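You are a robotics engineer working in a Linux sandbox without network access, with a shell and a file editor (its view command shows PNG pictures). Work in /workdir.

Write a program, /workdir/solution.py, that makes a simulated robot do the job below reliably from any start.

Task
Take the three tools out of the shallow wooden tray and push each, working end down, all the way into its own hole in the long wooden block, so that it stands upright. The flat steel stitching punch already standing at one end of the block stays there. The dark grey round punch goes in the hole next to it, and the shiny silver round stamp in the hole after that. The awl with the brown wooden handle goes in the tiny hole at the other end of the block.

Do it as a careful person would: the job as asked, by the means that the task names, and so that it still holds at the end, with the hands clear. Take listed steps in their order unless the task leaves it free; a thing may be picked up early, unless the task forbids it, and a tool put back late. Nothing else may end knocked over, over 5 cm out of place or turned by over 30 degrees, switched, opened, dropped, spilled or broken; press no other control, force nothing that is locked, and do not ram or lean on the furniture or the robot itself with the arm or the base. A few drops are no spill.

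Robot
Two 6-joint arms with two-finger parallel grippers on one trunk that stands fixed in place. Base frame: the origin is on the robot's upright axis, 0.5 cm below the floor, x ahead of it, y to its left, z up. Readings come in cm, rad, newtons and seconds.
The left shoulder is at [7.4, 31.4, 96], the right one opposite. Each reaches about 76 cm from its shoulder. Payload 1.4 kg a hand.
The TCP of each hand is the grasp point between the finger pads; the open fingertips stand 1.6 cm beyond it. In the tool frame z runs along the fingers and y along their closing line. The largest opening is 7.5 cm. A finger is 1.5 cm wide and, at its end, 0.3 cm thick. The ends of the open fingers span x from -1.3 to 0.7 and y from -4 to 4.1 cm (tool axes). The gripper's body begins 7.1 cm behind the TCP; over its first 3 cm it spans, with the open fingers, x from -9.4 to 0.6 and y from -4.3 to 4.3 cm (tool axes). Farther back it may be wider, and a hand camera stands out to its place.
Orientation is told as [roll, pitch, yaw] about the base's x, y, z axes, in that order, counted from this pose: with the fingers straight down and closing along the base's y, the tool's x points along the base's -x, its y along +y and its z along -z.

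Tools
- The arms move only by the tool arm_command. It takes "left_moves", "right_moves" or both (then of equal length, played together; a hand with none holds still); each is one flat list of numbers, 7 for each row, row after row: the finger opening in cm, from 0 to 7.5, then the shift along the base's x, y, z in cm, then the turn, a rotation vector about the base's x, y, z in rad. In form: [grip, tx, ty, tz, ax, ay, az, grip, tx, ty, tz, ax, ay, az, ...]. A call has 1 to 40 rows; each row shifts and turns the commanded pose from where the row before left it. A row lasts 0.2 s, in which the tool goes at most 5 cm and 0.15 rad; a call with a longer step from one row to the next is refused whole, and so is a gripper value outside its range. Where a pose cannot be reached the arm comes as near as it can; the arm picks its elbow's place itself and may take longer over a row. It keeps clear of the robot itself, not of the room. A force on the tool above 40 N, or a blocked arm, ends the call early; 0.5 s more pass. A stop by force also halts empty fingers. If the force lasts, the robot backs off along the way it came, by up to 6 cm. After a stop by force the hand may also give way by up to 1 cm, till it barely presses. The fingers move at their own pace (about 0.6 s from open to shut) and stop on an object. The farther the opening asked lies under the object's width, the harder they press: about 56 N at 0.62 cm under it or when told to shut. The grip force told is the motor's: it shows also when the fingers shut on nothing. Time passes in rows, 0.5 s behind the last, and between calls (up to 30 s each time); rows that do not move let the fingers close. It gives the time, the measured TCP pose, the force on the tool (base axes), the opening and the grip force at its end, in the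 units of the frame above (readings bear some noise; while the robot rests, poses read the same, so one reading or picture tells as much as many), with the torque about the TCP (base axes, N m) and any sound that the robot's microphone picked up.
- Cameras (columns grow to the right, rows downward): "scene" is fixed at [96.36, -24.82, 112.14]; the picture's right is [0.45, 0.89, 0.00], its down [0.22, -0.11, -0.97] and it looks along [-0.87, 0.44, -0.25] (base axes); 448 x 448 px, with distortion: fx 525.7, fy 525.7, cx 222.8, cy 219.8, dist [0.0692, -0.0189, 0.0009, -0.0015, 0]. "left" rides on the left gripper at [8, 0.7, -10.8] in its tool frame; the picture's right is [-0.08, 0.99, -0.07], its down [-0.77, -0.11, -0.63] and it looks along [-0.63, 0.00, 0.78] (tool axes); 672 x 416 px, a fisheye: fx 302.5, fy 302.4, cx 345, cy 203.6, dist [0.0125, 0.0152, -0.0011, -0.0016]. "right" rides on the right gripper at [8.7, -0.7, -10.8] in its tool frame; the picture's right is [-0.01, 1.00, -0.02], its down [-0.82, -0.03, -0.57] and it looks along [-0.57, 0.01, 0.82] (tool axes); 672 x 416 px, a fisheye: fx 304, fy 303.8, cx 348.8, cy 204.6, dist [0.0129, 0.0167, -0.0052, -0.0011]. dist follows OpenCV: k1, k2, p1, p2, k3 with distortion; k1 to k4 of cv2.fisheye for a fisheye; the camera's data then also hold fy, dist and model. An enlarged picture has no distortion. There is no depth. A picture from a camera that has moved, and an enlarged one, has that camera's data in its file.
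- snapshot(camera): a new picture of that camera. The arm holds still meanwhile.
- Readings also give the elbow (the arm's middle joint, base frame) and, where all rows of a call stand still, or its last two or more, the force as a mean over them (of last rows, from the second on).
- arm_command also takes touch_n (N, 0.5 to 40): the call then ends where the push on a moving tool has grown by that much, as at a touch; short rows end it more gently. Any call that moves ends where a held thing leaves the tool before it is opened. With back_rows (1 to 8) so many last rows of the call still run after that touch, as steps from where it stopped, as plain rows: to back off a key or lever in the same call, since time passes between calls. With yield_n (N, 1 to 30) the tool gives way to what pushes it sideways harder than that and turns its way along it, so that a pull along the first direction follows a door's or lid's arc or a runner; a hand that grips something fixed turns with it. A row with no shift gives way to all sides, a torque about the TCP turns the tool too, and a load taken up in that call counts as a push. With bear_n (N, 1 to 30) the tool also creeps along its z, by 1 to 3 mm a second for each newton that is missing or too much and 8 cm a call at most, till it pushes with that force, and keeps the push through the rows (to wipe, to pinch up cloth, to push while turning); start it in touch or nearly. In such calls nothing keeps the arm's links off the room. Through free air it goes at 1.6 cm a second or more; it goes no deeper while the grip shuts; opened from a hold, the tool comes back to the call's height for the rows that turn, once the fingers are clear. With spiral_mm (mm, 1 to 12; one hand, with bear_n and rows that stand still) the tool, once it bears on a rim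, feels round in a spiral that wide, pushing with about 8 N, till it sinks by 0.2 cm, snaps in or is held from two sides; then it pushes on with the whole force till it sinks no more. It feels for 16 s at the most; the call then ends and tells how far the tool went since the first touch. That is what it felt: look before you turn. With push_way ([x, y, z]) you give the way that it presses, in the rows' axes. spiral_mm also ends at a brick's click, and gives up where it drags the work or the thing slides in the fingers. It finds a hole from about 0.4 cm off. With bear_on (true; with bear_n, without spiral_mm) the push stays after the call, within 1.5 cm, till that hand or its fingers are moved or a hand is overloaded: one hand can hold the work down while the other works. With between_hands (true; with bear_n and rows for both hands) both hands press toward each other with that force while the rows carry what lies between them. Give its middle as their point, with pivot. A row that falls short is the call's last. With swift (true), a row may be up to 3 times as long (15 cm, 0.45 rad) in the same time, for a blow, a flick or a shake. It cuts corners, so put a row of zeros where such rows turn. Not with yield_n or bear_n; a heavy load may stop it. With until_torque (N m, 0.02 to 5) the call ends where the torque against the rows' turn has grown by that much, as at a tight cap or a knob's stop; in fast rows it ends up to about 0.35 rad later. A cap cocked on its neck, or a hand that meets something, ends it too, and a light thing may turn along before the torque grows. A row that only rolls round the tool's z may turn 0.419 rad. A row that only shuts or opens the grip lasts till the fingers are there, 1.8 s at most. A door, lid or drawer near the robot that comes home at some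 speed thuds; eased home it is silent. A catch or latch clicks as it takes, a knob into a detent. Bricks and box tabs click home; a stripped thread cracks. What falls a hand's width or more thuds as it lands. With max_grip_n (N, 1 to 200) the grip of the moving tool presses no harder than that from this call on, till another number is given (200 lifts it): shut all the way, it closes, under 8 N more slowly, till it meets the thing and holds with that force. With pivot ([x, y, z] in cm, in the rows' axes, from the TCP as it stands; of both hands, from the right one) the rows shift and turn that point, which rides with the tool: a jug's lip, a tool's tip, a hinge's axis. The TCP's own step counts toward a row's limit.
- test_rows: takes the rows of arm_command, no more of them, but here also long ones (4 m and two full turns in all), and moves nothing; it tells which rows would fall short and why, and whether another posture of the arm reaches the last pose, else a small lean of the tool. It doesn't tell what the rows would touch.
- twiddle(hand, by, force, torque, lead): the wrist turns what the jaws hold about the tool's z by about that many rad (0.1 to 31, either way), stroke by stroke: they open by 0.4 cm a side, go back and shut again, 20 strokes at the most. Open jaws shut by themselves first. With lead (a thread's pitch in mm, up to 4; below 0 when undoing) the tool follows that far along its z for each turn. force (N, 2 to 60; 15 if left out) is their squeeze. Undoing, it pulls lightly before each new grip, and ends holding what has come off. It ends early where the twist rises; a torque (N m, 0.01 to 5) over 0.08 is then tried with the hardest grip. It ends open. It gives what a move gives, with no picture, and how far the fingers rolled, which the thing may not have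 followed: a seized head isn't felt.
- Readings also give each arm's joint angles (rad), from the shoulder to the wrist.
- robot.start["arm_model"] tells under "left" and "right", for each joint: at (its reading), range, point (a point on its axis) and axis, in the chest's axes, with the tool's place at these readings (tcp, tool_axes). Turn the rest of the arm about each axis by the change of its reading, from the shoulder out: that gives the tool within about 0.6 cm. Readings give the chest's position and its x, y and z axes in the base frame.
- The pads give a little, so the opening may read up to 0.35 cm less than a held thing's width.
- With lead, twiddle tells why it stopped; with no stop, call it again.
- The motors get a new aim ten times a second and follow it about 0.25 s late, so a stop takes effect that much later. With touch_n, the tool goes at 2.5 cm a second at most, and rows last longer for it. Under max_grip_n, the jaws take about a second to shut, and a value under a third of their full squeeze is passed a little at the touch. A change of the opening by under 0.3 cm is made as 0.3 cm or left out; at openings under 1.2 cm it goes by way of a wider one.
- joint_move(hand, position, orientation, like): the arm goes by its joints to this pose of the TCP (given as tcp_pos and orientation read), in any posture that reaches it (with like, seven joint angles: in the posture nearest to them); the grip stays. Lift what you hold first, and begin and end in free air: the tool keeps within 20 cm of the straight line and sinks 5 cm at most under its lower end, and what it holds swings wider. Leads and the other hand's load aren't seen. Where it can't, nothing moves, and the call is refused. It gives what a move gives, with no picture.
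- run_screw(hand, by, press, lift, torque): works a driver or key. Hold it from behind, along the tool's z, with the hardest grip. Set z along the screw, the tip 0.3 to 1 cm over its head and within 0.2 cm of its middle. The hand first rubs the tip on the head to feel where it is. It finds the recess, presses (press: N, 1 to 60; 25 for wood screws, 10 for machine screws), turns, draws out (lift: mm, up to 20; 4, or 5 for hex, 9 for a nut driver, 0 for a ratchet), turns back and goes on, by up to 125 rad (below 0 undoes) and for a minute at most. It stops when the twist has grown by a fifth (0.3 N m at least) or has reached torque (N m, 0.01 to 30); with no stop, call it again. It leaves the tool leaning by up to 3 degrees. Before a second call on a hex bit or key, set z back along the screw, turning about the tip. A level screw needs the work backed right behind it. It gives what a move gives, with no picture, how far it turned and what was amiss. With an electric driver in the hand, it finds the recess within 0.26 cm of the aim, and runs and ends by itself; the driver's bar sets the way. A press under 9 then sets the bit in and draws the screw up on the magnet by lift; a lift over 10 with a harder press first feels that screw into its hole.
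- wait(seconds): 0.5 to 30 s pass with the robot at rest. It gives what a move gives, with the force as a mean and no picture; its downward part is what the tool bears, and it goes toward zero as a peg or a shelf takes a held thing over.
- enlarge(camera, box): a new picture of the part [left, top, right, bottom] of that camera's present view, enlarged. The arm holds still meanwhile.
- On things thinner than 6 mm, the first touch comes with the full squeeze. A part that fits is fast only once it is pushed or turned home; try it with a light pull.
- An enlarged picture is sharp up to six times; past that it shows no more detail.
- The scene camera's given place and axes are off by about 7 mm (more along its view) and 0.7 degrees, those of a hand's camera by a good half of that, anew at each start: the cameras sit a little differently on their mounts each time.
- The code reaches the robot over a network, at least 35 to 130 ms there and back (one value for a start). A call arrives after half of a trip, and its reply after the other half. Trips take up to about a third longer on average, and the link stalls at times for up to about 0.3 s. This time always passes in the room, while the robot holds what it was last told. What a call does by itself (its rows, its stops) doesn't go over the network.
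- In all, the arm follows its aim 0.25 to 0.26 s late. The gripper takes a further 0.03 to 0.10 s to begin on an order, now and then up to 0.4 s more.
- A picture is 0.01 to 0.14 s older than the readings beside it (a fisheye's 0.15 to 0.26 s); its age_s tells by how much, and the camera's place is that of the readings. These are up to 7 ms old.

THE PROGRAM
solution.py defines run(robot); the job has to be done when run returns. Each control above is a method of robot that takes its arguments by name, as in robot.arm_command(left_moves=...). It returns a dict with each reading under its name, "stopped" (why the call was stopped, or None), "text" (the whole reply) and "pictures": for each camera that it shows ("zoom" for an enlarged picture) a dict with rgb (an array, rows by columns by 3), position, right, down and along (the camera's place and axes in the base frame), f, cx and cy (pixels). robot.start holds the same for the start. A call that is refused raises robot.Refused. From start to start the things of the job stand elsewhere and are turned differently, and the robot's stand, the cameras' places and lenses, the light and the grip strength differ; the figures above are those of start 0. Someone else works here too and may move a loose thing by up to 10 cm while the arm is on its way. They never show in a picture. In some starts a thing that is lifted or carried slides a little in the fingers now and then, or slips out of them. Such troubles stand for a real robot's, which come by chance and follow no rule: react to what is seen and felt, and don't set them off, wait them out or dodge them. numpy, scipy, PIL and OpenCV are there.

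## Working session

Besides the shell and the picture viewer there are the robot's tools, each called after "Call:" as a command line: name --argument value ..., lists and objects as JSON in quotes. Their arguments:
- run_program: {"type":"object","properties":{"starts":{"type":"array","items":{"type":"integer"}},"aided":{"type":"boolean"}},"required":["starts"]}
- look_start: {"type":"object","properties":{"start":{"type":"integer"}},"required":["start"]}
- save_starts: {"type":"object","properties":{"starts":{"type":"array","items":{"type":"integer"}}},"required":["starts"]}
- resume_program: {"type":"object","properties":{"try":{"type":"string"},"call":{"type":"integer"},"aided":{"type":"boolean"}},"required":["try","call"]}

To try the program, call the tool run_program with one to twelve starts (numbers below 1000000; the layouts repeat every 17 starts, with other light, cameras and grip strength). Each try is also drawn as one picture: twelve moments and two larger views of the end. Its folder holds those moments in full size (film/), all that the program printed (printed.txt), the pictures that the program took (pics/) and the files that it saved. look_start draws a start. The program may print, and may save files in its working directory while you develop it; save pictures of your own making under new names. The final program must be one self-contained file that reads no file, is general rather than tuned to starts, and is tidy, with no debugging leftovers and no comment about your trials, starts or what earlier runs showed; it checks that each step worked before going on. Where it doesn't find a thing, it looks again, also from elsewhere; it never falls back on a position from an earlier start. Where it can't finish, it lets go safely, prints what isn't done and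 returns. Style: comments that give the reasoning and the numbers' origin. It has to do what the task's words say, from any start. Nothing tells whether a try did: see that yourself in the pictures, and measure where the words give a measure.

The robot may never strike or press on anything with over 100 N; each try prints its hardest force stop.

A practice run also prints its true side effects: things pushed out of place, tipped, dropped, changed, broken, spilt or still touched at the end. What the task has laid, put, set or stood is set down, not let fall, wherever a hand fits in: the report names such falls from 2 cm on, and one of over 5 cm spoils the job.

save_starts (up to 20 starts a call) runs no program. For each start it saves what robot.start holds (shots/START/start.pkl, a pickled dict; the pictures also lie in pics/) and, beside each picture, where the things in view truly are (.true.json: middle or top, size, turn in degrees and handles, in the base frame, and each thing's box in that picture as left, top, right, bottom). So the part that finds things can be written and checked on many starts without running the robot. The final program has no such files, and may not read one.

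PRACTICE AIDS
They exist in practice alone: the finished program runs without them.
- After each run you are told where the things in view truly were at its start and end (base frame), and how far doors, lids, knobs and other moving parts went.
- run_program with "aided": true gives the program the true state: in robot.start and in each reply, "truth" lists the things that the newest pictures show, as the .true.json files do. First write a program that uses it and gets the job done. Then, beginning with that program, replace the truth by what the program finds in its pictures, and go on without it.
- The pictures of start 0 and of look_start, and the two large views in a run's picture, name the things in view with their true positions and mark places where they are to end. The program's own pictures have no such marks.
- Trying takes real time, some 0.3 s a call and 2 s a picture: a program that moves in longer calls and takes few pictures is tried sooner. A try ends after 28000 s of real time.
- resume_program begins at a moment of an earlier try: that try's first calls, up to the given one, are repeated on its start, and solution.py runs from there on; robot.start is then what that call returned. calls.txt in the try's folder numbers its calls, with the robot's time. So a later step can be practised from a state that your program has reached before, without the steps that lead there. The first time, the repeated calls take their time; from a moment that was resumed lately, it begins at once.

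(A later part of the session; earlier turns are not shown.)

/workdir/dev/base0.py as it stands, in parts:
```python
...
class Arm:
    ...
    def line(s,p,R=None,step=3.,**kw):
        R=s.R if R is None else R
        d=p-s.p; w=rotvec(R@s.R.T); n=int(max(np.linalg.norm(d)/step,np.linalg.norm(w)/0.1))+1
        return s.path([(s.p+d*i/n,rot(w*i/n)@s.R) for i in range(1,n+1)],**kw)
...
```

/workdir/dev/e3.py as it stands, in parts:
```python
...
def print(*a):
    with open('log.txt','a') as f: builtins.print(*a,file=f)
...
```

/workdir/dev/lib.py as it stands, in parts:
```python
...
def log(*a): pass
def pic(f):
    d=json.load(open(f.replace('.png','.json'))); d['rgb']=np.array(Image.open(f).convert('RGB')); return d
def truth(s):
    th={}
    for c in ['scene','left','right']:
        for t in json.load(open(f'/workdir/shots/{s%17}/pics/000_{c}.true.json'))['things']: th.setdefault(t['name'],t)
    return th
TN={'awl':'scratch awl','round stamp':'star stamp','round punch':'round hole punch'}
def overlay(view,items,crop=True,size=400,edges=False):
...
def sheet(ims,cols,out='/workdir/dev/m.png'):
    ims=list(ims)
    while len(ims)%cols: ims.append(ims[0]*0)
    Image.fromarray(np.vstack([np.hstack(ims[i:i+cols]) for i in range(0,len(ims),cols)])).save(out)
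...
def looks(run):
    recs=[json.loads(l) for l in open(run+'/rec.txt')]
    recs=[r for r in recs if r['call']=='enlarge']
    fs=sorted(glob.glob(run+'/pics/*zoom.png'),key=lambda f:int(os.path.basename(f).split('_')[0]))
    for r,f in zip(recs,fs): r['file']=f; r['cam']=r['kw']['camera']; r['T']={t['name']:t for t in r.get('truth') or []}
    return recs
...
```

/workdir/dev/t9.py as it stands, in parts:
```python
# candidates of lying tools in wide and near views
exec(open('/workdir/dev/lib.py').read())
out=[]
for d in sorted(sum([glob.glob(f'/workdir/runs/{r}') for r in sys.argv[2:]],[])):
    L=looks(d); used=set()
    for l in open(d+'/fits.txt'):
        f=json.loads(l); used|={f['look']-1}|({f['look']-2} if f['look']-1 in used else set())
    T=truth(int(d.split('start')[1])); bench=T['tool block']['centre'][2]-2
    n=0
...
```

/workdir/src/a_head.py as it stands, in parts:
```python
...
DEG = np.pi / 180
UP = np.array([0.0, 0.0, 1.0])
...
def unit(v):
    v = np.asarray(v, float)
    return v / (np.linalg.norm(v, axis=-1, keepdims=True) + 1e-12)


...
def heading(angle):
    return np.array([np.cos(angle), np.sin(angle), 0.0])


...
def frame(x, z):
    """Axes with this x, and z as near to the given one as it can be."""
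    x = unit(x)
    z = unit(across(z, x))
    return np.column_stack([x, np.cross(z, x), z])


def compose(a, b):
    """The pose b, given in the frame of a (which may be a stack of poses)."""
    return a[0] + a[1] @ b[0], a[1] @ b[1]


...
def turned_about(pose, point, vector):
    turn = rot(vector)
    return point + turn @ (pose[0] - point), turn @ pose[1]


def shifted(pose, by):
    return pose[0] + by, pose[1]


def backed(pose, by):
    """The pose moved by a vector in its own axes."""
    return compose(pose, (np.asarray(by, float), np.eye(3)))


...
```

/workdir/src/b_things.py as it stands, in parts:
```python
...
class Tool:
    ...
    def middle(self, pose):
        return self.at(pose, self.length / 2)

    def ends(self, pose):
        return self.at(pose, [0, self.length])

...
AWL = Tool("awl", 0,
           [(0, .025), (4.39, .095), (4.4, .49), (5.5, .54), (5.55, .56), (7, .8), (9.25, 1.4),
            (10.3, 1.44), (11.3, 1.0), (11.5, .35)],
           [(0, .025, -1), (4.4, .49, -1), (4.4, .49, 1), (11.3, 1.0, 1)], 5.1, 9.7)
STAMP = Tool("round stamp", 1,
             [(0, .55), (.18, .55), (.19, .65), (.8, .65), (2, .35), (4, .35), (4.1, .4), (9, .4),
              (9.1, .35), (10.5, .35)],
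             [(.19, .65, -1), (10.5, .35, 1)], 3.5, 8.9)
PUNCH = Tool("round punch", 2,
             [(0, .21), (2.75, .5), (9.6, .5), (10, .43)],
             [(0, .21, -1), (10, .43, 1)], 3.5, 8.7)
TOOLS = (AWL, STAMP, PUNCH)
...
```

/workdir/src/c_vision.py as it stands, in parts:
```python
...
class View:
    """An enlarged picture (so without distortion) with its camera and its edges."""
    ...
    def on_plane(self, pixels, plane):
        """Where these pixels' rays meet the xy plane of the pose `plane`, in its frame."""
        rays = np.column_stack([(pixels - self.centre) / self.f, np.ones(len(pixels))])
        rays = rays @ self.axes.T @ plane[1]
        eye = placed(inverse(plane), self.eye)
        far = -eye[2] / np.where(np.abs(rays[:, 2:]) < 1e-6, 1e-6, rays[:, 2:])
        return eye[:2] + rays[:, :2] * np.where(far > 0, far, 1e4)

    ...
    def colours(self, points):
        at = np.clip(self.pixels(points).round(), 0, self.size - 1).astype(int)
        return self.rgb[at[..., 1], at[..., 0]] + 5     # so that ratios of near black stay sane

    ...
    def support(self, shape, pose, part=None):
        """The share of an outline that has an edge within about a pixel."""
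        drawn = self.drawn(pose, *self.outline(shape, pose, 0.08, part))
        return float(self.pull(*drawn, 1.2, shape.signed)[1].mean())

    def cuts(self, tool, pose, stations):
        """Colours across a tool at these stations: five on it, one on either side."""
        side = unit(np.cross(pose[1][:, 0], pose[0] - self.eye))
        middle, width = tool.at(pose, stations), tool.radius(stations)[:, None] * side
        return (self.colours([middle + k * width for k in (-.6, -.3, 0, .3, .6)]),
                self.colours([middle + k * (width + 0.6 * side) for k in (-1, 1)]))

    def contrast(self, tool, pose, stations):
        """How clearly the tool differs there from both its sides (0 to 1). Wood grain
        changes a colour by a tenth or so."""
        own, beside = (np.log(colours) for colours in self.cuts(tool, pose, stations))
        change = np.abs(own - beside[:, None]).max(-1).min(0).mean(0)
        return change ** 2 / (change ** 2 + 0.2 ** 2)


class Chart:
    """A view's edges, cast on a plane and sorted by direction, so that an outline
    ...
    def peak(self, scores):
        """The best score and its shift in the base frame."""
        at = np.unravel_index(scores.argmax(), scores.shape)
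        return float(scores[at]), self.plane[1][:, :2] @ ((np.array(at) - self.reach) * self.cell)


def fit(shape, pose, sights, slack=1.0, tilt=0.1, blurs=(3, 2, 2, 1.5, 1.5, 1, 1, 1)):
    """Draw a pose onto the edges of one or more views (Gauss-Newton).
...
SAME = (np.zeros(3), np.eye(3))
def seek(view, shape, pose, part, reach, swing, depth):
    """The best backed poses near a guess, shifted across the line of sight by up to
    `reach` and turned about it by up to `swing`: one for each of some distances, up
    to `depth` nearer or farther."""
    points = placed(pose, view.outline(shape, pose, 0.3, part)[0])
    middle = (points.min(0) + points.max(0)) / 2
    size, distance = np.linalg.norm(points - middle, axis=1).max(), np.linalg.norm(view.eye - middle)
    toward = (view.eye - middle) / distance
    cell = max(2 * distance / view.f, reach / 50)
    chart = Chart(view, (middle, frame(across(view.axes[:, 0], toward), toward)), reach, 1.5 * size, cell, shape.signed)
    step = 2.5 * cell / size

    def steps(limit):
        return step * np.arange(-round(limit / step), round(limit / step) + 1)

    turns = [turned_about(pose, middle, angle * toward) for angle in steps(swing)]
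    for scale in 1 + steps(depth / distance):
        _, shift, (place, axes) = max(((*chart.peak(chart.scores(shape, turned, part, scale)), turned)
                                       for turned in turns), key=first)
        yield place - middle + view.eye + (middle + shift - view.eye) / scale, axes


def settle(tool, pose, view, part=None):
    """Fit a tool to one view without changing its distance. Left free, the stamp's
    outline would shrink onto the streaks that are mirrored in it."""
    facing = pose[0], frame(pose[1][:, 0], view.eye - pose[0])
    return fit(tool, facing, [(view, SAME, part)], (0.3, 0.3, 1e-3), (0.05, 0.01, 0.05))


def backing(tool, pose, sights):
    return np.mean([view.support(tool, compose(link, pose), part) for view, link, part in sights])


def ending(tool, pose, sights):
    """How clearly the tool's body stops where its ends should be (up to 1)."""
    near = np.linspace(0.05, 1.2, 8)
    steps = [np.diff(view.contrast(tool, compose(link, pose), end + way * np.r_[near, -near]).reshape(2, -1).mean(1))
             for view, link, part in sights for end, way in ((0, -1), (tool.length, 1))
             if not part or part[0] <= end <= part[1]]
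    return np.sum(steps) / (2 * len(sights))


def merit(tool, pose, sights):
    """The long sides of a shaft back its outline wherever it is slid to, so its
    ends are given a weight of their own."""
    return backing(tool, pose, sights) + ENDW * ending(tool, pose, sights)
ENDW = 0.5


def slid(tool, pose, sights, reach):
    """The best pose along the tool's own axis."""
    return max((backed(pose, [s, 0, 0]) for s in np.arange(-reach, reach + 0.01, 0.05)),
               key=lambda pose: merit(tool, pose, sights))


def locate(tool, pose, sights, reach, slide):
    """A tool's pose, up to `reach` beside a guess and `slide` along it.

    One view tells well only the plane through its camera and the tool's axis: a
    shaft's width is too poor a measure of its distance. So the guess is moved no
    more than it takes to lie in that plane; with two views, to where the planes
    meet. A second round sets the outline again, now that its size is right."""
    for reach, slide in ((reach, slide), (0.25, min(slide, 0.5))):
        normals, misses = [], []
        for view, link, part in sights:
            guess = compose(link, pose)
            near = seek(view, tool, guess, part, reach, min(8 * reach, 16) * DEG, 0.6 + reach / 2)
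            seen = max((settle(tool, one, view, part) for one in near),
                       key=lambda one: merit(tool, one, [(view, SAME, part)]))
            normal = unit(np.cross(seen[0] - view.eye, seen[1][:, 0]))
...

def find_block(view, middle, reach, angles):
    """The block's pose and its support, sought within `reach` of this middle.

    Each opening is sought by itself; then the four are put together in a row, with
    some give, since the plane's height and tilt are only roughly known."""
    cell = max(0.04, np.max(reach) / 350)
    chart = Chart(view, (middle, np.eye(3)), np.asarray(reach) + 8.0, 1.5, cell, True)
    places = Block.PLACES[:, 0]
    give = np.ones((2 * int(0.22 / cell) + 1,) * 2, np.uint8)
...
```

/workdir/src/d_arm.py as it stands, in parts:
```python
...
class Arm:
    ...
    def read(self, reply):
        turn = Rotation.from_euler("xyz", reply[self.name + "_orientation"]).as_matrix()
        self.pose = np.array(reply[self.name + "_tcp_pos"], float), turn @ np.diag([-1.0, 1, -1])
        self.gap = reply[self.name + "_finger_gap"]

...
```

```bash
cd /workdir && python - <<'E'
p='/workdir/src/c_vision.py'; t=open(p).read()
a=t.index('def settle('); b=t.index('def find_block(')
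t=t[:a]+'''def backing(tool, pose, sights):
    return np.mean([view.support(tool, compose(link, pose), part) for view, link, part in sights])


def ending(tool, pose, sights):
    """How clearly the tool's body stops where its ends should be (up to 1)."""
    near = np.linspace(0.05, 1.2, 8)
    steps = [view.contrast(tool, compose(link, pose), end + inward * np.r_[near, -near]) @ np.repeat([1, -1], 8) / 8
             for view, link, part in sights for end, inward in ((0, 1), (tool.length, -1))
             if not part or part[0] <= end <= part[1]]
    return sum(steps) / (2 * len(sights))


def merit(tool, pose, sights):
    """A shaft's long sides back its outline wherever that is slid to, and the streaks
    mirrored in the stamp back one that is too small. So the ends count as well."""
    return backing(tool, pose, sights) + ending(tool, pose, sights) / 2


def settle(tool, pose, view, part=None):
    """Fit a tool to one view without changing its distance."""
    facing = pose[0], frame(pose[1][:, 0], view.eye - pose[0])
    return fit(tool, facing, [(view, SAME, part)], (0.3, 0.3, 1e-3), 0.03)


def match(tool, guess, view, part, reach, depth):
    """A tool's best pose in one view, up to `reach` beside a guess and `depth` before or behind it."""
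    near = seek(view, tool, guess, part, reach, min(8 * reach, 16) * DEG, depth)
    return max((settle(tool, pose, view, part) for pose in near),
               key=lambda pose: merit(tool, pose, [(view, SAME, part)]))


def slid(tool, pose, sights, reach):
    """The best pose along the tool's own axis."""
    return max((backed(pose, [s, 0, 0]) for s in np.arange(-reach, reach + 0.01, 0.05)),
               key=lambda pose: merit(tool, pose, sights))


def locate(tool, pose, sights, reach, slide):
    """A tool's pose, up to `reach` beside a guess and `slide` along it.

    One view tells well only the plane through its camera and the tool's axis: a
    shaft's width is too poor a measure of its distance. So the guess is moved no
    more than it takes to lie in that plane; with two views, to where the planes
    meet. A second round sets the outline again, now that its size is right."""
    for reach, slide in ((reach, slide), (0.25, min(slide, 0.5))):
        normals, misses = [], []
        for view, link, part in sights:
            guess = compose(link, pose)
            seen = match(tool, guess, view, part, reach, reach / 2 + 0.6 * (not part))
            normal = unit(np.cross(seen[0] - view.eye, seen[1][:, 0]))
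            normals.append(normal @ guess[1][:, 1:])
            misses.append((view.eye - tool.ends(guess)) @ normal)
        moves = np.linalg.lstsq(np.array(normals), np.array(misses), rcond=0.05)[0]
        tip, rear = tool.ends(pose) + (pose[1][:, 1:] @ moves).T
        pose = slid(tool, (tip, frame(rear - tip, pose[1][:, 2])), sights, slide)
    return pose


def sized(tool, pose, sights):
    """The merit and the pose at the distance that suits the tool's size in these
    views. Two views from one hand give the distance only to about half a centimetre,
    so that much costs little."""
    found = []
    for farther in np.linspace(-1.2, 1.2, 13):
        poses = [slid(tool, shifted(pose, farther * unit(tool.middle(pose) - sight[0].eye)), [sight], 0.8)
                 for sight in sights]
        merits = [merit(tool, one, [sight]) for one, sight in zip(poses, sights)]
        found.append((np.mean(merits) - 0.1 * farther ** 2, (np.mean([one[0] for one in poses], axis=0), pose[1])))
    return max(found, key=first)


def looks_like(view, tool, pose):
    """Tell the tools from wooden things and from each other by ratios of colours, which
    hold in any light. Steel has far more blue for its red than the wood beside it; the
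    awl's brass collar has a fifth more green for its red than the handle."""
    def tint(colours, channel):
        return np.median(colours[..., channel] / colours[..., 0])

    own, beside = view.cuts(tool, pose, np.linspace(6, 9.5, 15) if tool is AWL else np.linspace(1, 7.5, 25))
    blue = tint(own, 2) / tint(beside, 2)
    if tool is AWL:
        collar = view.cuts(tool, pose, np.linspace(4.6, 5.3, 5))[0]
        return blue < 1.1 and tint(collar, 1) > 1.1 * tint(own, 1)
    light = np.percentile(own[..., 0], 70) / np.median(beside[..., 0])
    return blue > 1.25 and (light > 0.8) == (tool is STAMP)


def find_lying(view, tool, middle, reach, cell):
    """The pose of a tool that lies within `reach` of this place of its middle, if there is one."""
    chart, sights = Chart(view, (middle, np.eye(3)), reach, 7.5, cell, False), [(view, SAME, None)]
    scores, poses = [], []
    for angle in np.linspace(0, 2 * np.pi, int(14 / cell), endpoint=False):    # a cell and a bit at the ends
        pose = middle - tool.length / 2 * heading(angle), frame(heading(angle), UP)
        score, shift = chart.peak(chart.scores(tool, pose))
        scores.append(score)
        poses.append(shifted(pose, shift))
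    peaks = np.flatnonzero((scores >= np.roll(scores, 1)) & (scores >= np.roll(scores, -1)))
    # Sought nearer rather than farther, for it may lie on something.
    poses = [match(tool, shifted(poses[i], unit(view.eye - middle)), view, None, 0.8, 2.4)
             for i in sorted(peaks, key=lambda i: -scores[i])[:6] if scores[i] > 0.25]
    found = [(merit(tool, pose, sights), pose) for pose in poses if looks_like(view, tool, pose)
             and (tool is AWL or ending(tool, pose, sights) > 0.2)]      # a mere edge has no ends
    log('    lying', tool.name, *[(round(m, 2), tool.middle(p).round(1)) for m, p in sorted(found, key=first)[::-1][:2]])
    return max([(0.68, None)] + found, key=first)[1]


'''+t[b:]
open(p,'w').write(t)
E
cat > dev/t10.py <<'E'
exec(open('/workdir/dev/lib.py').read())
out=[]
for d in sorted(sum([glob.glob(f'/workdir/runs/{r}') for r in sys.argv[2:]],[])):
    L=looks(d); used=set()
    for l in open(d+'/fits.txt'):
        f=json.loads(l); used|={f['look']-1}|({f['look']-2} if f['look']-1 in used else set())
    T=truth(int(d.split('start')[1])); bench=T['tool block']['centre'][2]-2
    n=0
    for i,r in enumerate(L):
        if i in used or i<2 or n>=14: continue
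        n+=1
        v=View(pic(r['file'])); line=[]
        for tool in TOOLS:
            z=bench+0.6+tool.radii.max()
            mid=np.r_[v.on_plane(np.array([v.size/2]),(np.array([0,0,z]),np.eye(3)))[0],z]
            dist=np.linalg.norm(mid-v.eye); wide=dist>28
            if dist>60: continue
            t0=time.time()
            p=find_lying(v,tool,mid,*((np.array([15,14]),0.11) if wide else (6,0.08)))
            if p:
                own, beside = v.cuts(tool, p, np.linspace(1, 7.5, 25))
                light = np.percentile(own[..., 0], 70) / np.median(beside[..., 0])
                line.append(f"{tool.name[-5:]} {merit(tool,p,[(v,SAME,None)]):.2f} l{light:.1f} dz{tool.middle(p)[2]-z:.1f} off{np.linalg.norm(tool.middle(p)[:2]-T[TN[tool.name]]['centre'][:2]):.0f}")
        if line: print(d[-3:],r['n'],'W' if wide else 'n',' | '.join(line),flush=True)
print(time.time()-t0)
E
(python dev/t10.py x '013_start10[135]' > dev/a.out & python dev/t10.py x '013_start10[8]' '013_start2' 012_start4 > dev/b.out; wait); cat dev/a.out dev/b.out
```

```text
101 6 W awl 1.05 l1.7 dz2.1 off3
101 10 n punch 1.15 l0.5 dz1.1 off2
101 12 W awl 1.07 l1.8 dz1.1 off2 | stamp 0.95 l1.2 dz2.1 off2 | punch 1.28 l0.4 dz2.3 off2
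101 15 n awl 0.87 l1.3 dz1.2 off1 | stamp 1.01 l1.3 dz-0.1 off2
101 60 W stamp 1.00 l1.5 dz0.7 off3 | punch 1.05 l0.6 dz-1.1 off3
101 62 n stamp 1.16 l1.4 dz0.2 off2 | punch 1.21 l0.6 dz0.1 off2
101 87 W stamp 0.83 l1.2 dz0.5 off29
101 113 W punch 1.06 l0.6 dz-0.9 off3
101 115 W punch 1.22 l0.4 dz-1.3 off4
101 117 n punch 1.27 l0.5 dz-0.7 off2
103 8 W awl 0.82 l1.1 dz-0.6 off2 | stamp 1.06 l1.4 dz-0.8 off2 | punch 1.15 l0.6 dz0.7 off3
103 10 n awl 0.87 l1.2 dz0.3 off1 | stamp 1.06 l1.3 dz1.0 off1
103 58 W stamp 0.99 l1.5 dz-0.9 off1 | punch 1.13 l0.6 dz0.7 off2
103 60 n stamp 1.17 l1.5 dz0.3 off1
103 71 W stamp 0.96 l1.5 dz-0.9 off1 | punch 1.14 l0.6 dz0.8 off2
103 73 n stamp 1.19 l1.5 dz0.4 off1
103 133 W stamp 0.80 l0.8 dz-0.9 off5 | punch 1.11 l0.6 dz0.8 off2
103 135 n punch 1.10 l0.5 dz0.3 off1
105 6 W stamp 0.79 l1.4 dz-1.2 off3
105 13 W awl 0.96 l1.4 dz-0.4 off1 | stamp 0.98 l1.3 dz-1.9 off1 | punch 1.23 l0.6 dz-0.6 off1
105 15 n awl 1.15 l2.0 dz-0.2 off0 | stamp 0.98 l1.2 dz-0.6 off0
105 40 W awl 0.82 l0.8 dz0.7 off34
105 72 W stamp 0.93 l0.8 dz-1.7 off9 | punch 1.08 l0.8 dz-1.2 off2
105 74 n stamp 1.08 l1.2 dz-1.3 off2 | punch 1.19 l0.6 dz-0.3 off1
105 122 W stamp 0.72 l1.0 dz0.7 off7 | punch 1.10 l0.8 dz0.7 off2
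105 126 W punch 1.23 l0.6 dz-1.0 off1
105 128 n punch 1.28 l0.5 dz-1.1 off1
0.6513171195983887
rt4 8 W awl 0.91 l1.2 dz-1.0 off2 | stamp 1.01 l1.3 dz-1.2 off2
rt4 10 n awl 1.09 l1.7 dz-0.0 off1 | stamp 1.05 l1.1 dz-0.3 off1
rt4 68 W stamp 1.05 l1.0 dz0.8 off1 | punch 1.17 l0.5 dz-1.1 off2
rt4 70 n stamp 1.02 l1.3 dz-0.7 off1 | punch 1.05 l0.5 dz-1.0 off1
rt4 128 W punch 1.14 l0.5 dz-1.0 off2
rt4 130 n punch 1.25 l0.5 dz-0.3 off1
108 8 W awl 0.87 l1.1 dz-1.0 off3 | stamp 0.97 l1.4 dz-1.2 off4 | punch 1.00 l0.7 dz3.4 off31
108 10 n stamp 1.08 l1.3 dz-1.2 off2
108 62 W awl 0.69 l0.6 dz2.4 off8 | stamp 0.84 l1.3 dz-0.9 off3 | punch 1.17 l0.5 dz-1.0 off3
108 64 n stamp 1.09 l1.4 dz-0.2 off1
108 115 W punch 0.98 l0.5 dz2.3 off6
108 117 n punch 1.16 l0.5 dz-0.4 off6
108 129 W punch 1.09 l0.5 dz0.8 off6
108 131 n punch 1.22 l0.5 dz-0.4 off6
108 160 W punch 0.83 l0.7 dz-1.6 off31
rt2 8 W awl 1.04 l1.9 dz-0.9 off1 | stamp 0.98 l1.2 dz-0.8 off0 | punch 1.04 l0.3 dz2.2 off2
rt2 10 n awl 1.05 l2.0 dz-0.7 off0 | stamp 1.01 l1.2 dz-1.1 off0
rt2 58 W stamp 0.94 l1.1 dz0.7 off1 | punch 1.20 l0.5 dz-1.0 off1
rt2 60 n stamp 0.94 l1.3 dz-1.0 off1 | punch 1.06 l0.5 dz-0.8 off1
rt2 110 W punch 1.17 l0.5 dz-1.0 off1
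rt2 112 n punch 1.17 l0.5 dz-0.6 off0
0.1949172019958496
```

```bash
cd /workdir && python dev/mont.py 3 480 13:108:c8 13:108:c10 13:105:c72 13:105:c124 13:105:c122 13:101:c15
```

```text
(no output)
```

View /workdir/dev/m.png

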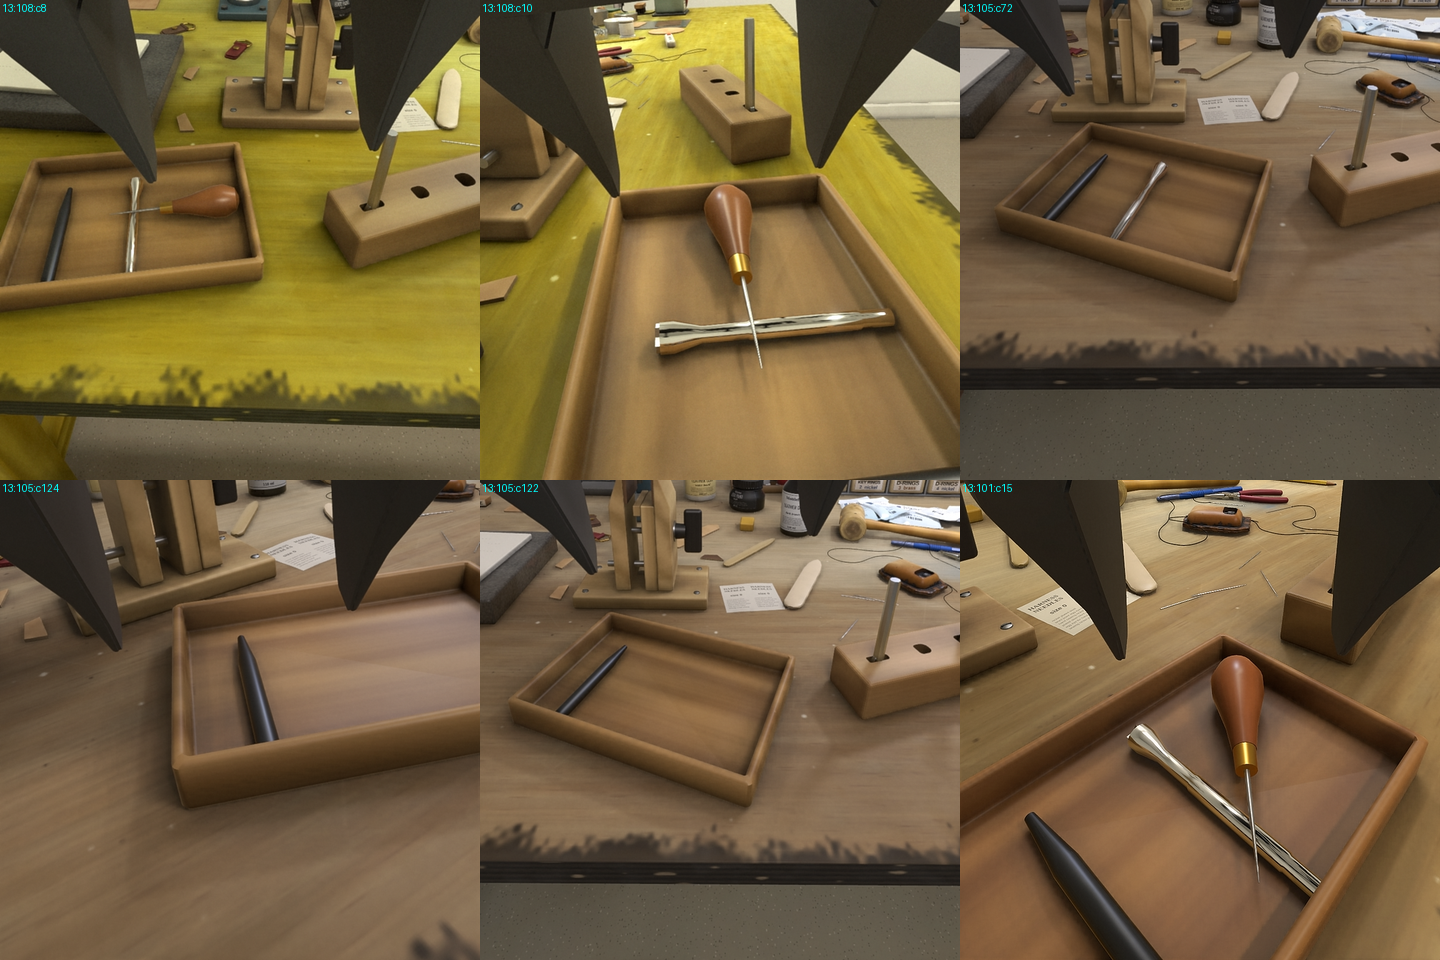

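```bash
cd /workdir && python - <<'E'
p='/workdir/src/c_vision.py'; t=open(p).read()
t=t.replace('''    step = 2.5 * cell / size

    def steps(limit):
        return step * np.arange(-round(limit / step), round(limit / step) + 1)

    turns = [turned_about(pose, middle, angle * toward) for angle in steps(swing)]
    for scale in 1 + steps(depth / distance):''','''
    def steps(limit, cells):
        step = cells * cell / size
        return step * np.arange(-round(limit / step), round(limit / step) + 1)

    turns = [turned_about(pose, middle, angle * toward) for angle in steps(swing, 2.5)]
    for scale in 1 + steps(depth / distance, 1.7):''')
t=t.replace('''    # Sought nearer rather than farther, for it may lie on something.
    poses = [match(tool, shifted(poses[i], unit(view.eye - middle)), view, None, 0.8, 2.4)
''','''    poses = [match(tool, poses[i], view, None, 0.8, 3)      # it may lie on something
''')
t=t.replace("(light > 0.8)","(light > 0.9)")
open(p,'w').write(t)
E
python - <<'E'
exec(open('/workdir/dev/lib.py').read())
d='/workdir/runs/013_start108'; L={r['n']:r for r in looks(d)}; T=truth(108); bench=T['tool block']['centre'][2]-2
ims=[]
ll=looks_like
def looks_like(view,tool,pose):
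    S=[(view,SAME,None)]
    own,_=view.cuts(tool,pose,np.linspace(6,9.5,15)); c=view.cuts(tool,pose,np.linspace(4.6,5.3,5))[0]
    print(ll(view,tool,pose),np.array([merit(tool,pose,S),ending(tool,pose,S),np.median(c[...,1]/c[...,0])/np.median(own[...,1]/own[...,0])]),tool.middle(pose)); 
    cands.append((tool,pose,None)); return ll(view,tool,pose)
for n,tool,a in((8,PUNCH,(np.array([15,14]),.11)),(10,AWL,(6,.08))):
    v=View(pic(L[n]['file'])); z=bench+.6+tool.radii.max(); mid=np.r_[v.on_plane(np.array([v.size/2]),(np.array([0,0,z]),np.eye(3)))[0],z]
    cands=[]; print(mid); p=find_lying(v,tool,mid,*a); ims.append(overlay(v,[(tool,p,None)] if p else cands[:2],crop=False,size=600)[::-1,::-1])
sheet(ims,2)
E
```

```text
[48.05 12.96 81.7 ]
False [0.85 0.31 0.96] [54.08 -0.51 83.82]
True [0.9  0.38 1.03] [54.85 -0.91 83.88]
False [0.79 0.32 1.02] [56.22 12.63 81.3 ]
False [0.81 0.27 1.  ] [53.5  11.92 78.84]
False [0.51 0.03 0.99] [35.92  4.35 78.73]
False [0.58 0.05 1.  ] [34.8  17.69 83.72]
[49.95 18.19 82.64]
False [1.09 0.49 1.06] [49.02 19.02 82.04]
False [0.68 0.41 1.  ] [49.81 24.97 83.54]
False [0.73 0.41 1.  ] [47.29 22.07 81.78]
False [0.45 0.32 1.02] [49.18 23.72 84.53]
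True [0.63 0.28 1.18] [49.87 24.12 83.33]
False [0.57 0.38 0.99] [49.35 21.01 81.31]
```

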